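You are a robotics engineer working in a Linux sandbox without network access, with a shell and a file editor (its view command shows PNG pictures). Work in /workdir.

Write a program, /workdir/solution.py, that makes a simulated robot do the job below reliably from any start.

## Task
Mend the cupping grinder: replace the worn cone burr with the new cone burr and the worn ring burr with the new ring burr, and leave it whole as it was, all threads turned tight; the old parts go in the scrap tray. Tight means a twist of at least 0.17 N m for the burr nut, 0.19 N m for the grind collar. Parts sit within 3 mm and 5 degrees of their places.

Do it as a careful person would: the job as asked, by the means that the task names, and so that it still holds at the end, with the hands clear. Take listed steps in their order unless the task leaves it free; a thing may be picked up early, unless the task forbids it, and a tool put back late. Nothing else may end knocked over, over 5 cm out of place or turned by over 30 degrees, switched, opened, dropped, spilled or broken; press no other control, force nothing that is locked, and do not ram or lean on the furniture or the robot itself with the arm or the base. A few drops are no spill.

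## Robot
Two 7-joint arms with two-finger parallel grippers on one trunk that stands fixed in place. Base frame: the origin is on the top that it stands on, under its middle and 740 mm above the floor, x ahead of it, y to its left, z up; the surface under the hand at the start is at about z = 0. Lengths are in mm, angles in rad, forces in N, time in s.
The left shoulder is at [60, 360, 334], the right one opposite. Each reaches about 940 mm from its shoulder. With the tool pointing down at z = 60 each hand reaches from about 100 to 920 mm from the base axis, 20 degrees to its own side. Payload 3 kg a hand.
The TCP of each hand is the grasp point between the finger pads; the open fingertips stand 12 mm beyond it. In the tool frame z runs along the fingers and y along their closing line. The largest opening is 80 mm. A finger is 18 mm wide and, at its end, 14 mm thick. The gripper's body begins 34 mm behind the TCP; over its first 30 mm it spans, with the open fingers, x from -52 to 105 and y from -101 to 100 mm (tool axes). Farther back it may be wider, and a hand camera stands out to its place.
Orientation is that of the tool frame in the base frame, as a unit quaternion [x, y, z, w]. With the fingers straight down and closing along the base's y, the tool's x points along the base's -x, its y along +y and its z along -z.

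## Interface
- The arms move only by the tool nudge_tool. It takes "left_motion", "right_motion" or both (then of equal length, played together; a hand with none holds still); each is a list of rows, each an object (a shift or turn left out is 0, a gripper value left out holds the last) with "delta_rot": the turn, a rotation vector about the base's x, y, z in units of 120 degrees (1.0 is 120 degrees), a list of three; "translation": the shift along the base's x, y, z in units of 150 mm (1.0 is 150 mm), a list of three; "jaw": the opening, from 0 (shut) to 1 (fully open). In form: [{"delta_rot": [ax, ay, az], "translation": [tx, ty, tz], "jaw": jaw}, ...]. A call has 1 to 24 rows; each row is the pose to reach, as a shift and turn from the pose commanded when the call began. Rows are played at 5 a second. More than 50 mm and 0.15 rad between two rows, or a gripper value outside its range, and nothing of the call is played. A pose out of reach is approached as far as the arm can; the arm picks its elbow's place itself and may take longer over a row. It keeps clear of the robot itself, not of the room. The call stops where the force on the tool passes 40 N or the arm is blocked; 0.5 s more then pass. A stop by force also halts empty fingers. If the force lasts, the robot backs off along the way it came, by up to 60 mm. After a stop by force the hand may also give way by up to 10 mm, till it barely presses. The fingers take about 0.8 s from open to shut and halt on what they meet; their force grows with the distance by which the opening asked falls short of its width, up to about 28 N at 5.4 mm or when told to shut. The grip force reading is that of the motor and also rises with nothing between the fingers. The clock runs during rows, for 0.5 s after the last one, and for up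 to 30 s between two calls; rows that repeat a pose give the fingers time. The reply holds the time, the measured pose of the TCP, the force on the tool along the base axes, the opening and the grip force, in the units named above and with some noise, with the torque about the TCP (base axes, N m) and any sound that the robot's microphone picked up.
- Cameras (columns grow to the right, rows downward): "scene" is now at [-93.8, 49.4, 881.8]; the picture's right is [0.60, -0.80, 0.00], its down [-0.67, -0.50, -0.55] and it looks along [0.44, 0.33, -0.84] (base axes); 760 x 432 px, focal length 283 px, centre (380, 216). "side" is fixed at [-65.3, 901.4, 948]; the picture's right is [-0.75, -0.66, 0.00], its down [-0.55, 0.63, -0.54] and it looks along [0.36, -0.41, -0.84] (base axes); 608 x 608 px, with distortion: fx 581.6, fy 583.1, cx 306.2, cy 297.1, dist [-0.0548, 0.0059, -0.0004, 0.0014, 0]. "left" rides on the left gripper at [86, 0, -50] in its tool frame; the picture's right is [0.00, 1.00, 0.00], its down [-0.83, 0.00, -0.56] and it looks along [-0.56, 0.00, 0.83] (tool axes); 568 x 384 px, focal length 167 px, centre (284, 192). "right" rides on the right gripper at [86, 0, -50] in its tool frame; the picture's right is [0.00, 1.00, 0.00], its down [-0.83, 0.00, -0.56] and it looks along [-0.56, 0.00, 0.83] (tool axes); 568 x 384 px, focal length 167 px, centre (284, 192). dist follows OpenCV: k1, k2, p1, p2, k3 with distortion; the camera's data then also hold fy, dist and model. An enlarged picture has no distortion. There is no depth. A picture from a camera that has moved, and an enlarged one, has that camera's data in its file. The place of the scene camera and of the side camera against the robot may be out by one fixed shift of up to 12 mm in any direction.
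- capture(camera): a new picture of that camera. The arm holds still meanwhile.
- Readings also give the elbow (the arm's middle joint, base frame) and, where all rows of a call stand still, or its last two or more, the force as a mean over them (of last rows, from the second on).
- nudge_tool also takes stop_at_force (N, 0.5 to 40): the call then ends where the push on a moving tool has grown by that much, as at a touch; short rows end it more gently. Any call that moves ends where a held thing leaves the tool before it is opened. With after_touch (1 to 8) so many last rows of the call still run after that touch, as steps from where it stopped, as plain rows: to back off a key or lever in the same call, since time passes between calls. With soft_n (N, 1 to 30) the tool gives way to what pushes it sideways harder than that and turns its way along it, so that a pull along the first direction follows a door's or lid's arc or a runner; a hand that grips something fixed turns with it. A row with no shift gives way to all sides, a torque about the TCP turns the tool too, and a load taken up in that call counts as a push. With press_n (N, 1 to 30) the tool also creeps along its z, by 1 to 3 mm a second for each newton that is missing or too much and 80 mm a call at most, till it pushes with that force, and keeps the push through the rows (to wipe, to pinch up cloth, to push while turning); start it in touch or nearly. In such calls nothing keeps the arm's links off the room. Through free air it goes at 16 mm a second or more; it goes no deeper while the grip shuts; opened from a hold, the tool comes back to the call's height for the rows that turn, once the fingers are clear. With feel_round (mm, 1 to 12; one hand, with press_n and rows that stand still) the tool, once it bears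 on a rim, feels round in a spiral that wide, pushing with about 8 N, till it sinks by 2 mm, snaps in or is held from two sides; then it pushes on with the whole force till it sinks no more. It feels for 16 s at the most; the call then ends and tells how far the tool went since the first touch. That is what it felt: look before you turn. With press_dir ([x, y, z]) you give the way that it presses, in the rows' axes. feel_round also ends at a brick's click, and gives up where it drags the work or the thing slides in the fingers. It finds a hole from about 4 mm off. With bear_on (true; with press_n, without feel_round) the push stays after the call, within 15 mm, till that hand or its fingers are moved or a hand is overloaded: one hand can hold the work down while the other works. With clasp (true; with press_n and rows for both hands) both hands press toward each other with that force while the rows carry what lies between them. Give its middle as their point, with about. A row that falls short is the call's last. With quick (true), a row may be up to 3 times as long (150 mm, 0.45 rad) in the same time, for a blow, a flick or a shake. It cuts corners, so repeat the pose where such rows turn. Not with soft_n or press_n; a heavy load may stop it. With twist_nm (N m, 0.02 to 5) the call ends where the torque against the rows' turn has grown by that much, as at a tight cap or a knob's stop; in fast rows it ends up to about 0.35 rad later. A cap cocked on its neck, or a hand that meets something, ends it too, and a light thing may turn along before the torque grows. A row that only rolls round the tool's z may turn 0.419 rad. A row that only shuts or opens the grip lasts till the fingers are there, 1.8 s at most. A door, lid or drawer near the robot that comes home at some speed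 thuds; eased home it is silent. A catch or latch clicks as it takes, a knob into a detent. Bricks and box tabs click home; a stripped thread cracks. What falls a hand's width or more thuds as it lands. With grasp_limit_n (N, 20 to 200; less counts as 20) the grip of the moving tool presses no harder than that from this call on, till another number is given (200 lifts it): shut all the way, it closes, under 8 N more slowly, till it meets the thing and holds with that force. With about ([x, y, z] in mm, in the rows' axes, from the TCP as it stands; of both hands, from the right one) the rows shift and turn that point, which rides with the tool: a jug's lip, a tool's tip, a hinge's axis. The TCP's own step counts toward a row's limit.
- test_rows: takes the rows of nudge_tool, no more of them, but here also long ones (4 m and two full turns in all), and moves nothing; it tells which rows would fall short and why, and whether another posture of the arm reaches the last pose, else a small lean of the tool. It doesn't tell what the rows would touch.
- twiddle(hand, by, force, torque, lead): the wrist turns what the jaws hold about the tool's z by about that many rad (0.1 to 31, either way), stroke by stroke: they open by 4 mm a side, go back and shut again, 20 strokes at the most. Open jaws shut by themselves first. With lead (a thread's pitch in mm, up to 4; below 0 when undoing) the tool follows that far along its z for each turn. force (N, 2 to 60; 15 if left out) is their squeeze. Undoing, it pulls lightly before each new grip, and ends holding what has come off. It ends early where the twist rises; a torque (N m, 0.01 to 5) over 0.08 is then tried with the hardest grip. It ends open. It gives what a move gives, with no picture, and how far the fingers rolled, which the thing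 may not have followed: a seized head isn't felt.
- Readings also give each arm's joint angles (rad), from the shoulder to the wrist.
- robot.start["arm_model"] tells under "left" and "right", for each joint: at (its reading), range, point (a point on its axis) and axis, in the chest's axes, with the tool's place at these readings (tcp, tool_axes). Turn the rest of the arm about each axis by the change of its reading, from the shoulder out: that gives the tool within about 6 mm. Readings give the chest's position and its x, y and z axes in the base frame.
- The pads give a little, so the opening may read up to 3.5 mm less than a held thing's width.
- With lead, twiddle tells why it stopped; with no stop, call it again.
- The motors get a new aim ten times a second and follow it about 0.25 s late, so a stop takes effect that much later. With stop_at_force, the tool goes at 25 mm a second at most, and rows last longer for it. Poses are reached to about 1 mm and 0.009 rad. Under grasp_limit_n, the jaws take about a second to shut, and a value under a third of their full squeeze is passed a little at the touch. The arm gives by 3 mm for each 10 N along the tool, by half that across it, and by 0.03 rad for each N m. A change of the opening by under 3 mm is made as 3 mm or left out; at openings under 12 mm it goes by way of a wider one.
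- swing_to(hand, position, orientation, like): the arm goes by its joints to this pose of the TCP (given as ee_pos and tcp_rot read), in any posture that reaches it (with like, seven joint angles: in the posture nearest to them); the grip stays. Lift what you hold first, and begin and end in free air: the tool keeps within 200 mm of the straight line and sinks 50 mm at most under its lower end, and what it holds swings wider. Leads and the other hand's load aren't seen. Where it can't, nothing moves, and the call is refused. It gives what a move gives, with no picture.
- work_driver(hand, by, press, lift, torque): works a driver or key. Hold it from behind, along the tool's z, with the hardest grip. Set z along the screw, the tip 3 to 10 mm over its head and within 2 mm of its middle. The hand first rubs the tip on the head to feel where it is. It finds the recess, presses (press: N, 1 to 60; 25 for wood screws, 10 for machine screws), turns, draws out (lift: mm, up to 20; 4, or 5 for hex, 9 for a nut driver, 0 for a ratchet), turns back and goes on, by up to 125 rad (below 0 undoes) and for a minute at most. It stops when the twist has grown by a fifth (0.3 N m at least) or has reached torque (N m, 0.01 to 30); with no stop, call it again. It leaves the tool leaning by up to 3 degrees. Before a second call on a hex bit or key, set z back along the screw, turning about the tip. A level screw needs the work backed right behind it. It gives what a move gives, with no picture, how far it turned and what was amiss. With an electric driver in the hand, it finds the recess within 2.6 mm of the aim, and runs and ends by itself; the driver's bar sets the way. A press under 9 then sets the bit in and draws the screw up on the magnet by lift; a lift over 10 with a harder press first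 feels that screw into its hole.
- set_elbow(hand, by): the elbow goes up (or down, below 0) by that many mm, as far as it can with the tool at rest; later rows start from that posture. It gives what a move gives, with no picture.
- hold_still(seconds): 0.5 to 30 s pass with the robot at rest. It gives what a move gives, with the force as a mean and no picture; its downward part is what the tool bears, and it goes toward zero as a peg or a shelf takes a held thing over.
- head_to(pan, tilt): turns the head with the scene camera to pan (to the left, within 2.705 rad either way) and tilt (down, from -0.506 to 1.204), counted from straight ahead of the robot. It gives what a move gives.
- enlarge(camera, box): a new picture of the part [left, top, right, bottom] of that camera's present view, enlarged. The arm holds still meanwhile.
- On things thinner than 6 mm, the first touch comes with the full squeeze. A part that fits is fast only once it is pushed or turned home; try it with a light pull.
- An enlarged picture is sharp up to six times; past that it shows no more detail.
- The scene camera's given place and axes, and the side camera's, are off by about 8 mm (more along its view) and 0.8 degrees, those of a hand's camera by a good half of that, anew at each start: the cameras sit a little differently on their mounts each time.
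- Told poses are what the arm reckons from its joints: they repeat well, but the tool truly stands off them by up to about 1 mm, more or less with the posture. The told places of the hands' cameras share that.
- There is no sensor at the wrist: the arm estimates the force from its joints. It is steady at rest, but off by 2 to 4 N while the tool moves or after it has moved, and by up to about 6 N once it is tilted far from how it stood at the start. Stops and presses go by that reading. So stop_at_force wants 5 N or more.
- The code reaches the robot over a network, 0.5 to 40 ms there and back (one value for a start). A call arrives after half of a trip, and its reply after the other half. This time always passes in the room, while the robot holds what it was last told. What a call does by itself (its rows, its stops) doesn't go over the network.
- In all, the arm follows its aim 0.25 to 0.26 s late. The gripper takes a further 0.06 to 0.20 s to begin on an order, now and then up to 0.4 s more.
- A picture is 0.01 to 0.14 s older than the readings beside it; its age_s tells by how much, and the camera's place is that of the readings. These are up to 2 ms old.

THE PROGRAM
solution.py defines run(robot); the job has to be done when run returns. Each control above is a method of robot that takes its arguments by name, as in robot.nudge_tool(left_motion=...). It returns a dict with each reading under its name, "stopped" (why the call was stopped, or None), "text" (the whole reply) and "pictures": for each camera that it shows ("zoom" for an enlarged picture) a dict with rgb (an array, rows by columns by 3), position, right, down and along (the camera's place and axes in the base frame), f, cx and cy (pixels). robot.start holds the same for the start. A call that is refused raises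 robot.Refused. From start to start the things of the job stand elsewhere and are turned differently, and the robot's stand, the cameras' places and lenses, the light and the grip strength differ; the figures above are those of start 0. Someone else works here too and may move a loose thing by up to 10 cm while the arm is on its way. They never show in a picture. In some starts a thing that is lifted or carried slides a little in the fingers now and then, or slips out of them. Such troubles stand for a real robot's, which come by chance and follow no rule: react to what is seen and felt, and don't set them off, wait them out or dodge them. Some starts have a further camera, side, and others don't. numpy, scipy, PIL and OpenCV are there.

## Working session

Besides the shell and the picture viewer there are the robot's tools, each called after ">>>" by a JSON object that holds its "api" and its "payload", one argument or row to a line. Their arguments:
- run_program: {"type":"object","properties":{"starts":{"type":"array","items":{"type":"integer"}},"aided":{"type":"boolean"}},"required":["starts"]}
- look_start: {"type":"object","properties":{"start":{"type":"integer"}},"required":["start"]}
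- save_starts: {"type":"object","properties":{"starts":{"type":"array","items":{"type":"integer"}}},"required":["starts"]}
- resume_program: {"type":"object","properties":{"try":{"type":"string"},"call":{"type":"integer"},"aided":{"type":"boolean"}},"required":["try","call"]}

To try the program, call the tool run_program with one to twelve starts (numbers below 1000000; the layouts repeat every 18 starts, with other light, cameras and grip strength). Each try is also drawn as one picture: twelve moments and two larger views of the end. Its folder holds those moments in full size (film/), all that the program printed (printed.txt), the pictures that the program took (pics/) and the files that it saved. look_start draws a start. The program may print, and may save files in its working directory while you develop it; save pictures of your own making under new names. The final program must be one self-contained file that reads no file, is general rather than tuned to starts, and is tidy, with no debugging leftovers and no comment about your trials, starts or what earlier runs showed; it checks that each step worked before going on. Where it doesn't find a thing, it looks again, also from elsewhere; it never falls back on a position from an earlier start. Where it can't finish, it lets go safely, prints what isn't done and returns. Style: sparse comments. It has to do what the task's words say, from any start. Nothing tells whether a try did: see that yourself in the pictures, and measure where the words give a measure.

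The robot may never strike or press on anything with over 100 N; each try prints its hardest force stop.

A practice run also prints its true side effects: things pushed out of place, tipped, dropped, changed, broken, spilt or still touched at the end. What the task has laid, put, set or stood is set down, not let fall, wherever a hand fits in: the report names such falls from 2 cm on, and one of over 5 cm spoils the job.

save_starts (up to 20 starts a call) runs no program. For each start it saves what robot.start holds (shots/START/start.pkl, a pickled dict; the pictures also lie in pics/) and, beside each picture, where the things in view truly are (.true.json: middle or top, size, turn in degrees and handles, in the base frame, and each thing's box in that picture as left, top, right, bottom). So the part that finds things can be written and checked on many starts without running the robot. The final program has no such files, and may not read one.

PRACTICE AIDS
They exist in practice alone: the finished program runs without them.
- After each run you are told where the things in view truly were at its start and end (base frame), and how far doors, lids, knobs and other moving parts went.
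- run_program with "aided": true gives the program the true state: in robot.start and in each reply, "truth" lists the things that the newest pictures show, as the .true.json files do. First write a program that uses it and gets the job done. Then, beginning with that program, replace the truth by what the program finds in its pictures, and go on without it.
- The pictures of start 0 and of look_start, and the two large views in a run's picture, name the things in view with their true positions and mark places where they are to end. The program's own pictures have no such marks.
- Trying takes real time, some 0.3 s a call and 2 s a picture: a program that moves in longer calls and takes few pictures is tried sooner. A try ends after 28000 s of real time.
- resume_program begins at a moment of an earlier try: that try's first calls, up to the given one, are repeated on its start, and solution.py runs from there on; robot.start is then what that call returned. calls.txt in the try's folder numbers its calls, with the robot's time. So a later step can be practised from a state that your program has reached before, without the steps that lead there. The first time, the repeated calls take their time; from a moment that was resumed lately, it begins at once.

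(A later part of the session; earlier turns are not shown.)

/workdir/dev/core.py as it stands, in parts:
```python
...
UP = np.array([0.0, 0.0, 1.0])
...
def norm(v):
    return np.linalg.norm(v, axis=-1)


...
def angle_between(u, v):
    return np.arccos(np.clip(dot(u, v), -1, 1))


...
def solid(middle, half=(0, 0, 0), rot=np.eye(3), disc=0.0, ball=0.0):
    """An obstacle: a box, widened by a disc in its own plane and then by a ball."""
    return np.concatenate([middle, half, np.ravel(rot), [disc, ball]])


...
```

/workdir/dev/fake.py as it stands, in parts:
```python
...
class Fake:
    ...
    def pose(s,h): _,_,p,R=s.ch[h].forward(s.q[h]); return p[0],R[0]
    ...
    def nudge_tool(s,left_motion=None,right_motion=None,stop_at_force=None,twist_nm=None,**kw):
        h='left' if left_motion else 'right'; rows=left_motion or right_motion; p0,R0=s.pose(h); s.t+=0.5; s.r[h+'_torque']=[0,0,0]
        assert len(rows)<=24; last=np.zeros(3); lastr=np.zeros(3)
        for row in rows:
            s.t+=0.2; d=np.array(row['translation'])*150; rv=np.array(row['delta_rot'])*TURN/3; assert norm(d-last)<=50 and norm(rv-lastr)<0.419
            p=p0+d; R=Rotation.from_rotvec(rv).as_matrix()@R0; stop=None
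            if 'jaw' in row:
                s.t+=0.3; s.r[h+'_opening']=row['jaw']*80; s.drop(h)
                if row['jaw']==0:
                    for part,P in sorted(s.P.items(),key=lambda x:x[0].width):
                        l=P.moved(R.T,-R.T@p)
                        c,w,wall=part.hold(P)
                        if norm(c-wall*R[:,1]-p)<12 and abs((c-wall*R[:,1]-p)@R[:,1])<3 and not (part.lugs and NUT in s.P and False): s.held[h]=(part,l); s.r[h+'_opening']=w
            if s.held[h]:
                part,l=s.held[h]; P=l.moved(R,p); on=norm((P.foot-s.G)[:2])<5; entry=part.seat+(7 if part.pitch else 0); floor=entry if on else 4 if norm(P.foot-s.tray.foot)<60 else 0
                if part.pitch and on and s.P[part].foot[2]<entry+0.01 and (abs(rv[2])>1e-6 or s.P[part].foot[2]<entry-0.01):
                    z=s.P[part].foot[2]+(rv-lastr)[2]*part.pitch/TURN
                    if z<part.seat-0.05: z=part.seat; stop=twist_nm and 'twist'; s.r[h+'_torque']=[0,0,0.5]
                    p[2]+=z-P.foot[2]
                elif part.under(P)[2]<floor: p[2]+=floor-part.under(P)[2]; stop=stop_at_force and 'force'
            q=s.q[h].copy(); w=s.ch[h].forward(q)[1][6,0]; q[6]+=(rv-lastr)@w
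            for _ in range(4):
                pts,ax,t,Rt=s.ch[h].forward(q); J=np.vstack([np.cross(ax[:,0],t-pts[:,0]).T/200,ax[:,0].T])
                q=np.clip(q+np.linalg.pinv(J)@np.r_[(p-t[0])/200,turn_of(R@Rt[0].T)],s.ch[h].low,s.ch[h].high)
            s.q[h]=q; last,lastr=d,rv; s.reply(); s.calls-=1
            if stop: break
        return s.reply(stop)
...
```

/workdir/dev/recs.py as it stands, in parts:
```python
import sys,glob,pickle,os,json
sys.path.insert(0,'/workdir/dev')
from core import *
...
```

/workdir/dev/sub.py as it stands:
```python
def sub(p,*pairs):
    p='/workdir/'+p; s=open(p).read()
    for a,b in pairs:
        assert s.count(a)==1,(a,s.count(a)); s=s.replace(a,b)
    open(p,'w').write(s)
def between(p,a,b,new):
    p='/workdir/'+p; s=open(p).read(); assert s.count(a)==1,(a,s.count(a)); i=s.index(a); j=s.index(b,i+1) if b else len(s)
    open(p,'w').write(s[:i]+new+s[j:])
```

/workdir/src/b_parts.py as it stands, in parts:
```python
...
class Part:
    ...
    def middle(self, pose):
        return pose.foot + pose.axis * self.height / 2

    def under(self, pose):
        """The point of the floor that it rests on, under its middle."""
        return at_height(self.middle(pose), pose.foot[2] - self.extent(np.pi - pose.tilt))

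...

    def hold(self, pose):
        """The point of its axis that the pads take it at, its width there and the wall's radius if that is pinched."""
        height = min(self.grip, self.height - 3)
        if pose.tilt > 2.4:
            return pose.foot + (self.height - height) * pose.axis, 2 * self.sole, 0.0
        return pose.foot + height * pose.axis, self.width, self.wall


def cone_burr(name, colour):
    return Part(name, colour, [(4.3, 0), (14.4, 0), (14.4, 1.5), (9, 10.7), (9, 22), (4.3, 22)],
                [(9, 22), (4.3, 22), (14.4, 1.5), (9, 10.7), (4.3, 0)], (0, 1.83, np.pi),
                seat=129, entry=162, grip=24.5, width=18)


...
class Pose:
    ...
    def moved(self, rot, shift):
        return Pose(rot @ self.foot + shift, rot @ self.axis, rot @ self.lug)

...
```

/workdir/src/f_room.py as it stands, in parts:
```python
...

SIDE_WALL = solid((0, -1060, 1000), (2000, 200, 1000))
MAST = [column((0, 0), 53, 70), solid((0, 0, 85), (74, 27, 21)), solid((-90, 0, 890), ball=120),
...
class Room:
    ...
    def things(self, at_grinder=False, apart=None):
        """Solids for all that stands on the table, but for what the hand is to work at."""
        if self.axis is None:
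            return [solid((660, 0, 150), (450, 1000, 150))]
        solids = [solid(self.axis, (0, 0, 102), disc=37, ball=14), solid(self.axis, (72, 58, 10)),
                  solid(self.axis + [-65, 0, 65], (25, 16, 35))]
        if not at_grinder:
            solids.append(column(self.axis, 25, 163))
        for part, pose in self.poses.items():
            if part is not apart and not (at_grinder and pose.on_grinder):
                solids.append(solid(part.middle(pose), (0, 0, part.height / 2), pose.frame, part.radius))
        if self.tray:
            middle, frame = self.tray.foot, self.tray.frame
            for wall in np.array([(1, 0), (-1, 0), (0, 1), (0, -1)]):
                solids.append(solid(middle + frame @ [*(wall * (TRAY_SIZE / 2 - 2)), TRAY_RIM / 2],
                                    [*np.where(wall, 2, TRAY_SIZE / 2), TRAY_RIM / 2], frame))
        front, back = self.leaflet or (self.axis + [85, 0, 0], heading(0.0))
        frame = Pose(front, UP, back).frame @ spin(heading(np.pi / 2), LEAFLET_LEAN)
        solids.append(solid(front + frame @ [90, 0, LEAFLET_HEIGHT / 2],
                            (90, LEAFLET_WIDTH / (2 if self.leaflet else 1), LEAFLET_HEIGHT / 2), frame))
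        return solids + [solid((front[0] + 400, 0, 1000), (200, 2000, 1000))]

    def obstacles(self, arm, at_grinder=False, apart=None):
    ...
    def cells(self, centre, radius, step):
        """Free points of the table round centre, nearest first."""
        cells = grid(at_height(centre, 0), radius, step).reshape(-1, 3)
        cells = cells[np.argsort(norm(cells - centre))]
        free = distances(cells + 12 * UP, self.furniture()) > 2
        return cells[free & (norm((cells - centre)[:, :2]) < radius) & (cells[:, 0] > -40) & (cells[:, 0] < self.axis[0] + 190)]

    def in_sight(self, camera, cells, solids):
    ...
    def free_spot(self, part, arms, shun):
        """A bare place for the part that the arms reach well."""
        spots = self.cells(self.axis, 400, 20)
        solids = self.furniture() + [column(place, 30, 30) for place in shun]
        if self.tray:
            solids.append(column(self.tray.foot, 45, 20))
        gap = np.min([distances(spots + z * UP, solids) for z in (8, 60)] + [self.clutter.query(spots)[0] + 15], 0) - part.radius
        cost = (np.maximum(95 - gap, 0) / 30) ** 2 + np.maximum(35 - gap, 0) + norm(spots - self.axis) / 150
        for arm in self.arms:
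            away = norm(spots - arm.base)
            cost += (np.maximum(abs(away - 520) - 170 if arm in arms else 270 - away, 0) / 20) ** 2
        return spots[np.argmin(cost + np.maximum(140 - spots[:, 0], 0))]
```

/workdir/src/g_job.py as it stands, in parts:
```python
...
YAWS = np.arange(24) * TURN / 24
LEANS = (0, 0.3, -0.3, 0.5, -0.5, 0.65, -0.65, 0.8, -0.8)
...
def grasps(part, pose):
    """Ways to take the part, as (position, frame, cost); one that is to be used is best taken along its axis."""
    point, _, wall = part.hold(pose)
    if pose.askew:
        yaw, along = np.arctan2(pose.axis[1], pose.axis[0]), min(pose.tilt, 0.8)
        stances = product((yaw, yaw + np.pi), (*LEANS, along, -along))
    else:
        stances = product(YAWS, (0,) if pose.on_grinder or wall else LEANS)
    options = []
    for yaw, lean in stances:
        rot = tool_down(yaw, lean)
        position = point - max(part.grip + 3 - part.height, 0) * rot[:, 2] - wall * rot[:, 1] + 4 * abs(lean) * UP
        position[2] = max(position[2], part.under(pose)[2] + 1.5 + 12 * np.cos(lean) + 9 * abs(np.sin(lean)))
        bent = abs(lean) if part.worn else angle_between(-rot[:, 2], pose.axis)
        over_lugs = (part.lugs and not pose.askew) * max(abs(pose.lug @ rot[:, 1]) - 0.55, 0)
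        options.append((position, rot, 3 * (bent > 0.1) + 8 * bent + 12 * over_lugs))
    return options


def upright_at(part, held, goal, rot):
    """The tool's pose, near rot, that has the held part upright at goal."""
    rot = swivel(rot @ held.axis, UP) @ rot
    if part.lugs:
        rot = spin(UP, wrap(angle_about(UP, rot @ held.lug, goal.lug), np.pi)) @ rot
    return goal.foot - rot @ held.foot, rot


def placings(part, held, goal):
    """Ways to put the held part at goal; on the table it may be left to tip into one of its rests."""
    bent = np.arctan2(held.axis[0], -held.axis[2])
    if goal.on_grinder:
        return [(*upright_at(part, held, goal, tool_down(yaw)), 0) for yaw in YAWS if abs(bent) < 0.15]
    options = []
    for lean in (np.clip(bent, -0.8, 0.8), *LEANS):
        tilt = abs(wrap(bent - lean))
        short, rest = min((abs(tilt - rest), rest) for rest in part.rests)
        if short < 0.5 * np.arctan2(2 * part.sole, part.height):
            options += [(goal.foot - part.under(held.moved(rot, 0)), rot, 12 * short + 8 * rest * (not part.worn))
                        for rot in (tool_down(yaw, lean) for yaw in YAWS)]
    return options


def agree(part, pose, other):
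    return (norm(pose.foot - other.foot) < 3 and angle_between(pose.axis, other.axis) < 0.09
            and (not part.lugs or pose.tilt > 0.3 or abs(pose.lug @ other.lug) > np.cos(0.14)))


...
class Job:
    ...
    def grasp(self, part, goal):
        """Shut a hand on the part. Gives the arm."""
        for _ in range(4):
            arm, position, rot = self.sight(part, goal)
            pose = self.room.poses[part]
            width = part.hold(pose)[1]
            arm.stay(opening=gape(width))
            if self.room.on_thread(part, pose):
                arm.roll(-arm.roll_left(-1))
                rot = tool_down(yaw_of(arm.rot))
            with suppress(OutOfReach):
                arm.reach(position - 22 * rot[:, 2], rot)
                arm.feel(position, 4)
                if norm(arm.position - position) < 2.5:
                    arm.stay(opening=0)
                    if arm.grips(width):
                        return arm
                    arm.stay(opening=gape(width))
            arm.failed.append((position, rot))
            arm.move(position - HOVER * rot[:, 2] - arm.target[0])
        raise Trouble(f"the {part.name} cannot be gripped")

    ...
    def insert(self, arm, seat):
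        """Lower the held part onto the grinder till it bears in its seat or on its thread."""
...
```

View /workdir/pics/m.png

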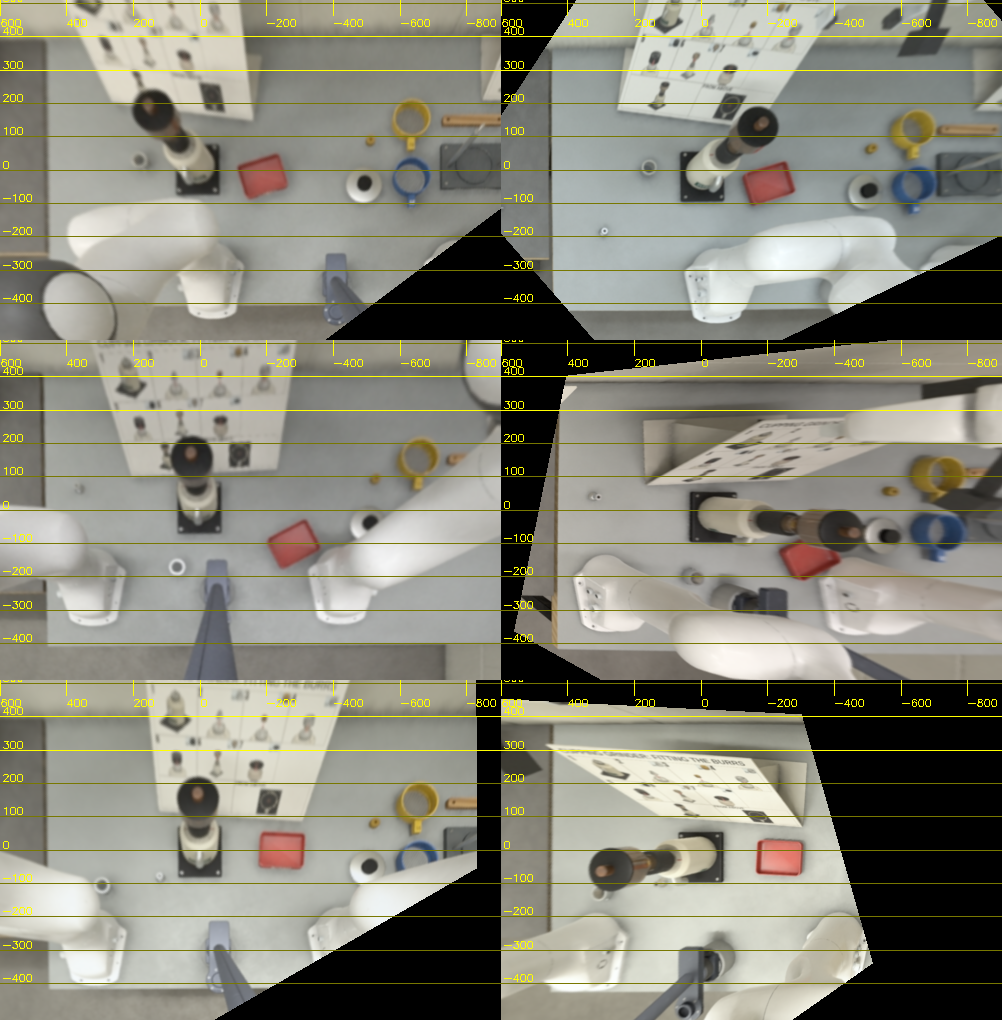

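```bash
cd /workdir/dev; cat > /tmp/ed.py <<'E'
import sys; sys.path.insert(0,'/workdir/dev')
from sub import *
between('src/b_parts.py','    def hold(self, pose):','def cone_burr','''    def hold(self, pose, rot=None):
        """The point that the pads take it at, its width there and the radius of the wall, if that is pinched."""
        if rot is not None and abs(rot[:, 1] @ pose.axis) > 0.9:
            return self.middle(pose) + max(self.radius - 13, 0) * UP, self.height, 0.0
        height = min(self.grip, self.height - 3)
        if pose.tilt > 2.4:
            return pose.foot + (self.height - height) * pose.axis, 2 * self.sole, 0.0
        return pose.foot + height * pose.axis, self.width, self.wall


''')
between('src/g_job.py','LEANS = ','def upright_at(','''LEANS = (0, 0.3, -0.3, 0.5, -0.5, 0.65, -0.65, 0.8, -0.8, 1.0, -1.0, 1.2, 1.4)


def gape(width):
    return max(width + 14, 30)


def grasps(part, pose):
    """Ways to take the part, as (position, frame, cost); one that is to be used is best taken along its axis."""
    if pose.askew:
        yaw = np.arctan2(pose.axis[1], pose.axis[0]) + np.array([0, np.pi])
        stances = [*product(yaw, (*LEANS, pose.tilt, -pose.tilt))]
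        if pose.axis[2] < 0.3 and not part.wall:
            stances += product(yaw + np.pi / 2, LEANS[:5])
    else:
        stances = product(YAWS, (0,) if pose.on_grinder else LEANS)
    options = []
    for yaw, lean in stances:
        rot = tool_down(yaw, lean)
        point, _, wall = part.hold(pose, rot)
        position = point - max(part.grip + 3 - part.height, 0) * rot[:, 2] - wall * rot[:, 1] + 4 * abs(lean) * UP
        position[2] = max(position[2], part.under(pose)[2] + 1.5 + 12 * np.cos(lean) + 9 * abs(np.sin(lean)))
        bent = abs(lean) if part.worn else angle_between(-rot[:, 2], pose.axis)
        # To right it the tool has to lean the other way, and it can lean less toward its camera.
        unrighted = 0 if part.worn else max(bent - (0.8 if rot[:, 0] @ pose.axis > 0 else 0.5), 0)
        over_lugs = part.lugs * max(abs(pose.lug @ rot[:, 1]) - 0.55, 0) * (not pose.askew)
        if abs(lean) < 1.5:
            options.append((position, rot, 3 * (bent > 0.1) + 8 * bent + 12 * unrighted + 12 * over_lugs))
    return options


''')
between('src/g_job.py','def placings(','def agree(','''def placings(part, held, goal):
    """Ways to put the held part at goal; on the table it may be left to tip into one of its rests."""
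    if goal.on_grinder:
        return [(*upright_at(part, held, goal, tool_down(yaw)), 0) for yaw in YAWS if angle_between(held.axis, -UP) < 0.15]
    options = []
    for lean in (np.clip(np.arctan2(held.axis[0], -held.axis[2]), -1.0, 1.4), *LEANS):
        tilt = held.moved(tool_down(0.0, lean), 0).tilt
        short, rest = min((abs(tilt - rest), rest) for rest in part.rests)
        if short < 0.5 * np.arctan2(2 * part.sole, part.height):
            options += [(goal.foot - part.under(held.moved(rot, 0)), rot, 12 * short + 8 * rest * (not part.worn) + abs(lean))
                        for rot in (tool_down(yaw, lean) for yaw in YAWS)]
    return options


''')
sub('src/g_job.py',('''            width = part.hold(pose)[1]
''','''            width = part.hold(pose, rot)[1]
'''),('''        point, _, wall = part.hold(pose)
        held''','''        point, _, wall = part.hold(pose, arm.rot)
        held'''))
sub('src/f_room.py',('''        return solids + [solid((front[0] + 400, 0, 1000), (200, 2000, 1000))]
''','''        return solids + [solid(self.axis + [BENCH[0] + 180, 0, 1000], (200, 2000, 1000))]
'''),('''        return cells[free & (norm((cells - centre)[:, :2]) < radius) & (cells[:, 0] > -40) & (cells[:, 0] < self.axis[0] + 190)]
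''','''        ahead, left, _ = (cells - self.axis).T
        return cells[free & (norm((cells - centre)[:, :2]) < radius) & (abs(ahead) < BENCH[0]) & (left < BENCH[1])]
'''),('SIDE_WALL = ','BENCH = 390, 460    # from the grinder to the wall or the near edge, and to the left end\nSIDE_WALL = '),
('''cost + np.maximum(140 - spots[:, 0], 0))]''','''cost + np.maximum(140 - spots[:, 0], 0) + np.maximum(spots[:, 0] - self.axis[0] - 190, 0))]'''))
sub('dev/fake.py',("c,w,wall=part.hold(P)","c,w,wall=part.hold(P,R)"))
E
python3 /tmp/ed.py; ./build.sh aid.py; export OMP_NUM_THREADS=1; TIP=1 python3 fake.py 11 6 | cut -c1-700 & TIP=1 python3 fake.py 3 4 | cut -c1-700; wait
```

```text
3 OutOfReach('the left arm cannot get there') t=404 calls=309 swings=69 cpu=37 survey t=67 lr lid:r [ 486 -210] hopper:r [ 406 -330] collar:r [146  10] ring:r [ 278 -205] nut:r [326 -70] cone:r [ 301 -159] cone:r RECOVER RECOVER RECOVER RECOVER RECOVER RECOVER
4 OK t=705 calls=515 swings=114 cpu=45 survey t=65 lr lid:r [156 100] hopper:r [216 -60] collar:r [ 536 -180] ring:l [ 350 -178] nut:l [436 280] cone:l [ 329 -226] cone:l nut:lL1.1 [436 280] nut:l ring:r collar:rL1.9 [316 280] collar:lL0.4 [436 420] collar:l hopper:lL0.6 [396 300] hopper:r lid:r
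11 OK t=887 calls=654 swings=161 cpu=62 survey t=86 lr lid:r [216  20] hopper:r [336  60] collar:r [196 140] ring:r [421 -55] nut:r [ 276 -100] cone:r [ 412 -106] cone:lF nut:rL1.6 [ 516 -160] nut:rL1.6 [ 516 -160] nut:rL1.6 [ 516 -160] nut:rL1.6F [ 276 -100] nut:rL0.8 [ 276 -100] nut:r ring:lL0.3F [416 400] ring:l collar:lL1.9 [536 480] collar:lL1.3 [536 480] collar:l hopper:lL1.7 [416 440] hopper:lL0.4F [416 440] hopper:l lid:r
6 OK t=755 calls=549 swings=123 cpu=45 survey t=65 lr lid:r [356 260] hopper:r [ 416 -300] collar:r [176  60] ring:l [ 211 -181] nut:l [ 356 -160] cone:l [ 229 -229] cone:lF nut:lL1.6 [ 356 -160] nut:lL1.6 [ 356 -160] nut:lL1.1 [ 356 -160] nut:l ring:l collar:rL1.9 [176 100] collar:lL1.1 [ 356 -160] collar:l hopper:lL0.5 [476 380] hopper:l lid:r
```

```bash
cd /workdir; ls; wc -l src/*; cat src/a_head.py src/b_parts.py
```

```text
__pycache__
dev
old
pics
runs
shots
solution.py
src
start0
   95 src/a_head.py
  135 src/b_parts.py
  296 src/c_vision.py
  116 src/d_kin.py
  252 src/e_arm.py
  166 src/f_room.py
  540 src/g_job.py
 1600 total
"""Replace both burrs of the cupping grinder.

The grinder is taken apart from the top, the worn burrs go to the scrap tray and the
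parts are fitted in the order of the leaflet. All parts are round, so each is found
by matching its outline in the pictures. Lengths are in mm, angles in rad.
"""
import copy
from contextlib import suppress
from dataclasses import dataclass, field
from functools import partial
from itertools import islice, product
from operator import itemgetter

import cv2
import numpy as np
from scipy.ndimage import gaussian_filter1d
from scipy.optimize import least_squares
from scipy.sparse.csgraph import dijkstra
from scipy.spatial import KDTree
from scipy.spatial.transform import Rotation

TURN = 2 * np.pi
UP = np.array([0.0, 0.0, 1.0])


class Trouble(Exception):
    """A step did not work."""


class OutOfReach(Trouble):
    """The arm cannot get there."""


# ---------------------------------------------------------------- geometry

def norm(v):
    return np.linalg.norm(v, axis=-1)


def unit(v):
    return v / np.maximum(norm(v), 1e-12)[..., None]


def dot(a, b):
    return (a * b).sum(-1)


def wrap(angle, period=TURN):
    return (angle + period / 2) % period - period / 2


def spin(axis, angle):
    return Rotation.from_rotvec(np.asarray(angle, float)[..., None] * axis).as_matrix()


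def turn_of(rot):
    return Rotation.from_matrix(rot).as_rotvec()


def swivel(u, v):
    """The smallest rotation that takes direction u to v."""
    return Rotation.align_vectors(v, u)[0].as_matrix()


def angle_between(u, v):
    return np.arccos(np.clip(dot(u, v), -1, 1))


def angle_about(w, u, v):
    return np.arctan2(dot(np.cross(u, v), w), dot(u, v) - dot(u, w) * dot(v, w))


def heading(angle):
    angle = np.asarray(angle, float)
    return np.stack([np.cos(angle), np.sin(angle), 0 * angle], -1)


def at_height(point, z):
    return np.array([point[0], point[1], z], float)


def grid(centre, radius, step):
    ticks = np.arange(-(radius // step), radius // step + 1) * step
    return centre + np.stack(np.meshgrid(ticks, ticks, [0.0], indexing="ij"), -1)[:, :, 0]


def tool_down(yaw, lean=0.0):
    """Tool frame with the fingers down, leaning about their closing line."""
    return spin(UP, yaw) @ np.diag([-1.0, 1.0, -1.0]) @ spin(np.array([0.0, 1.0, 0.0]), lean)


def yaw_of(rot):
    return np.arctan2(-rot[0, 1], rot[1, 1])


# ---------------------------------------------------------------- parts

# Least and most (brightness, red over green, green over blue) against the camera's usual colour.
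TINTS = {"steel": ((0.33, 0.80, 0.70), (9.0, 1.17, 1.25)), "rust": ((0.10, 1.13, 1.04), (0.95, 1.65, 1.55)),
         "brass": ((0.22, 1.08, 1.55), (9.0, 1.55, 9.00)), "black": ((0.00, 0.85, 0.80), (0.45, 1.17, 1.22)),
         "dark": ((0.00, 0.93, 0.82), (0.7, 1.45, 1.40)), "amber": ((0.22, 1.01, 0.97), (1.20, 1.50, 1.50))}


@dataclass(eq=False)
class Part:
    name: str
    colour: str
    profile: list       # section through the part as (radius, height), anticlockwise
    rims: list          # circles that show as edges, the plainest first
    rests: tuple        # tilts at which it lies still
    seat: float         # height of its foot on the finished grinder
    entry: float        # height of its foot where it meets what it fits onto
    grip: float         # height of the TCP over its foot
    width: float        # between the fingers
    wall: float = 0.0   # radius of the wall to pinch, if too wide for the jaws
    pitch: float = 0.0
    turns: float = 0.0  # from the thread's start to its seat, at the least
    lugs: bool = False
    plain: float = 0.52  # share of its outline that must show for it to count as found

    def __post_init__(self):
        self.section = np.array(self.profile, float)
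        self.radius, self.height = self.section.max(0)
        self.face, self.sole = self.rims[0][1], self.section[1, 0]
        self.size = np.hypot(self.radius, self.height / 2)
        self.worn = self.colour == "rust"
        self.body = np.zeros((int(self.height * 10) + 12, int(self.radius * 10) + 12), np.uint8)
        cv2.fillPoly(self.body, [np.round(self.section * 10 + [0, 5]).astype(np.int32)], 1)
        self.body = cv2.erode(self.body, np.ones((5, 5), np.uint8))

    def contains(self, points):
        row = np.clip(points[..., 2] * 10 + 5.5, 0, self.body.shape[0] - 1).astype(int)
        col = np.clip(norm(points[..., :2]) * 10 + 0.5, 0, self.body.shape[1] - 1).astype(int)
        return self.body[row, col] > 0

    def extent(self, tilt):
        """How far it reaches from its foot along a line at that angle to its axis."""
        return (self.section @ [abs(np.sin(tilt)), np.cos(tilt)]).max()

    def middle(self, pose):
        return pose.foot + pose.axis * self.height / 2

    def under(self, pose):
        """The point of the floor that it rests on, under its middle."""
        return at_height(self.middle(pose), pose.foot[2] - self.extent(np.pi - pose.tilt))

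    def set_on(self, pose, place):
        return pose.shifted(place - self.under(pose))

    def resting(self, place, tilts):
        """The poses in which it may lie at place."""
        return [self.set_on(Pose(np.zeros(3), UP * np.cos(tilt) + way * np.sin(tilt), np.cross(UP, way)), place)
                for tilt in tilts for way in heading(np.arange(32 if np.sin(tilt) > 0.01 else 1) * TURN / 32)]

    def hold(self, pose, rot=None):
        """The point that the pads take it at, its width there and the radius of the wall, if that is pinched."""
        if rot is not None and abs(rot[:, 1] @ pose.axis) > 0.9:
            return self.middle(pose) + max(self.radius - 13, 0) * UP, self.height, 0.0
        height = min(self.grip, self.height - 3)
        if pose.tilt > 2.4:
            return pose.foot + (self.height - height) * pose.axis, 2 * self.sole, 0.0
        return pose.foot + height * pose.axis, self.width, self.wall


def cone_burr(name, colour):
    return Part(name, colour, [(4.3, 0), (14.4, 0), (14.4, 1.5), (9, 10.7), (9, 22), (4.3, 22)],
                [(9, 22), (4.3, 22), (14.4, 1.5), (9, 10.7), (4.3, 0)], (0, 1.83, np.pi),
                seat=129, entry=162, grip=24.5, width=18)


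def ring_burr(name, colour):
    return Part(name, colour, [(16, 0), (22, 0), (22, 22), (16.9, 22), (13, 12)],
                [(22, 22), (16.9, 22), (22, 0.3), (16, 0)], (0, np.pi / 2, np.pi),
                seat=129, entry=165, grip=24.5, width=43.6, lugs=True)


NEW_CONE, WORN_CONE = cone_burr("new cone burr", "steel"), cone_burr("worn cone burr", "rust")
NEW_RING, WORN_RING = ring_burr("new ring burr", "steel"), ring_burr("worn ring burr", "rust")
NUT = Part("burr nut", "brass", [(4.3, 0), (11.1, 0), (11.1, 13.4), (10.6, 14), (4.3, 14)],
           [(10.6, 14), (4.3, 14), (11.1, 0.3), (4.3, 0)], (0, np.pi / 2),
           seat=151, entry=162, grip=13.5, width=22, pitch=1.25, turns=5.9, plain=0.6)
COLLAR = Part("grind collar", "black", [(25, 0), (28.9, 0), (28.9, 41), (21.8, 41), (20.4, 39.3), (20.4, 28), (25, 28)],
              [(28.65, 41), (21.8, 41), (20.4, 39.3), (28.9, 0), (25, 0)], (0, np.pi / 2, np.pi),
              seat=123, entry=165, grip=33, width=58, pitch=2.0, turns=2.9, plain=0.48)
HOPPER = Part("bean hopper", "amber",
              [(16.5, 0), (19.5, 0), (19.5, 28), (45, 57.5), (45, 84.3), (42, 84.3), (42, 57.5), (16.5, 28.5)],
              [(45, 84.3), (42, 84.3), (45, 57.5), (16.5, 28.5), (19.5, 0)], (0, 1.15, np.pi),
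              seat=154, entry=165, grip=77, width=3, wall=43.5, plain=0.42)
LID = Part("hopper lid", "dark", [(0, 0), (40.5, 0), (40.5, 7), (46, 7), (46, 10), (11.1, 12.4), (11.1, 26.3), (9.8, 28), (0, 28)],
           [(45.9, 10), (11.1, 12.4), (11.1, 26.3), (45.8, 7)], (0,),
           seat=231, entry=238, grip=25.5, width=22, plain=0.6)

TAKE_OFF = (LID, HOPPER, COLLAR, WORN_RING, NUT, WORN_CONE)
PUT_ON = (NEW_CONE, NUT, NEW_RING, COLLAR, HOPPER, LID)
LUG_EDGES = np.array([[(25.1, 3.75, 9.5), (25.1, -3.75, 9.5)]]
                     + [[(25.1, side, 9.5), end] for side in (3.75, -3.75) for end in ((21.9, side, 9.5), (25.1, side, 3.5))])
TRAY_SIZE, TRAY_FLOOR, TRAY_RIM = np.array([124.0, 94.0]), 4.0, 22.0
LEAFLET_WIDTH, LEAFLET_HEIGHT, LEAFLET_LEAN = 420.0, 297.0, 0.47


@dataclass
class Pose:
    """Where a part is: the middle of its foot, its axis and, for a ring burr, its lugs' line."""
    foot: np.ndarray
    axis: np.ndarray = field(default_factory=UP.copy)
    lug: np.ndarray = field(default_factory=lambda: heading(0.0))

    def moved(self, rot, shift):
        return Pose(rot @ self.foot + shift, rot @ self.axis, rot @ self.lug)

    def shifted(self, shift):
        return Pose(self.foot + shift, self.axis, self.lug)

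    @property
    def frame(self):
        side = np.cross(self.axis, self.lug)
        side = unit(side if norm(side) > 0.1 else np.cross(self.axis, UP))
        return np.column_stack([np.cross(side, self.axis), side, self.axis])

    @property
    def tilt(self):
        return angle_between(self.axis, UP)

    @property
    def askew(self):
        return np.sin(self.tilt) > 0.14

    @property
    def on_grinder(self):
        return self.foot[2] > 100
```

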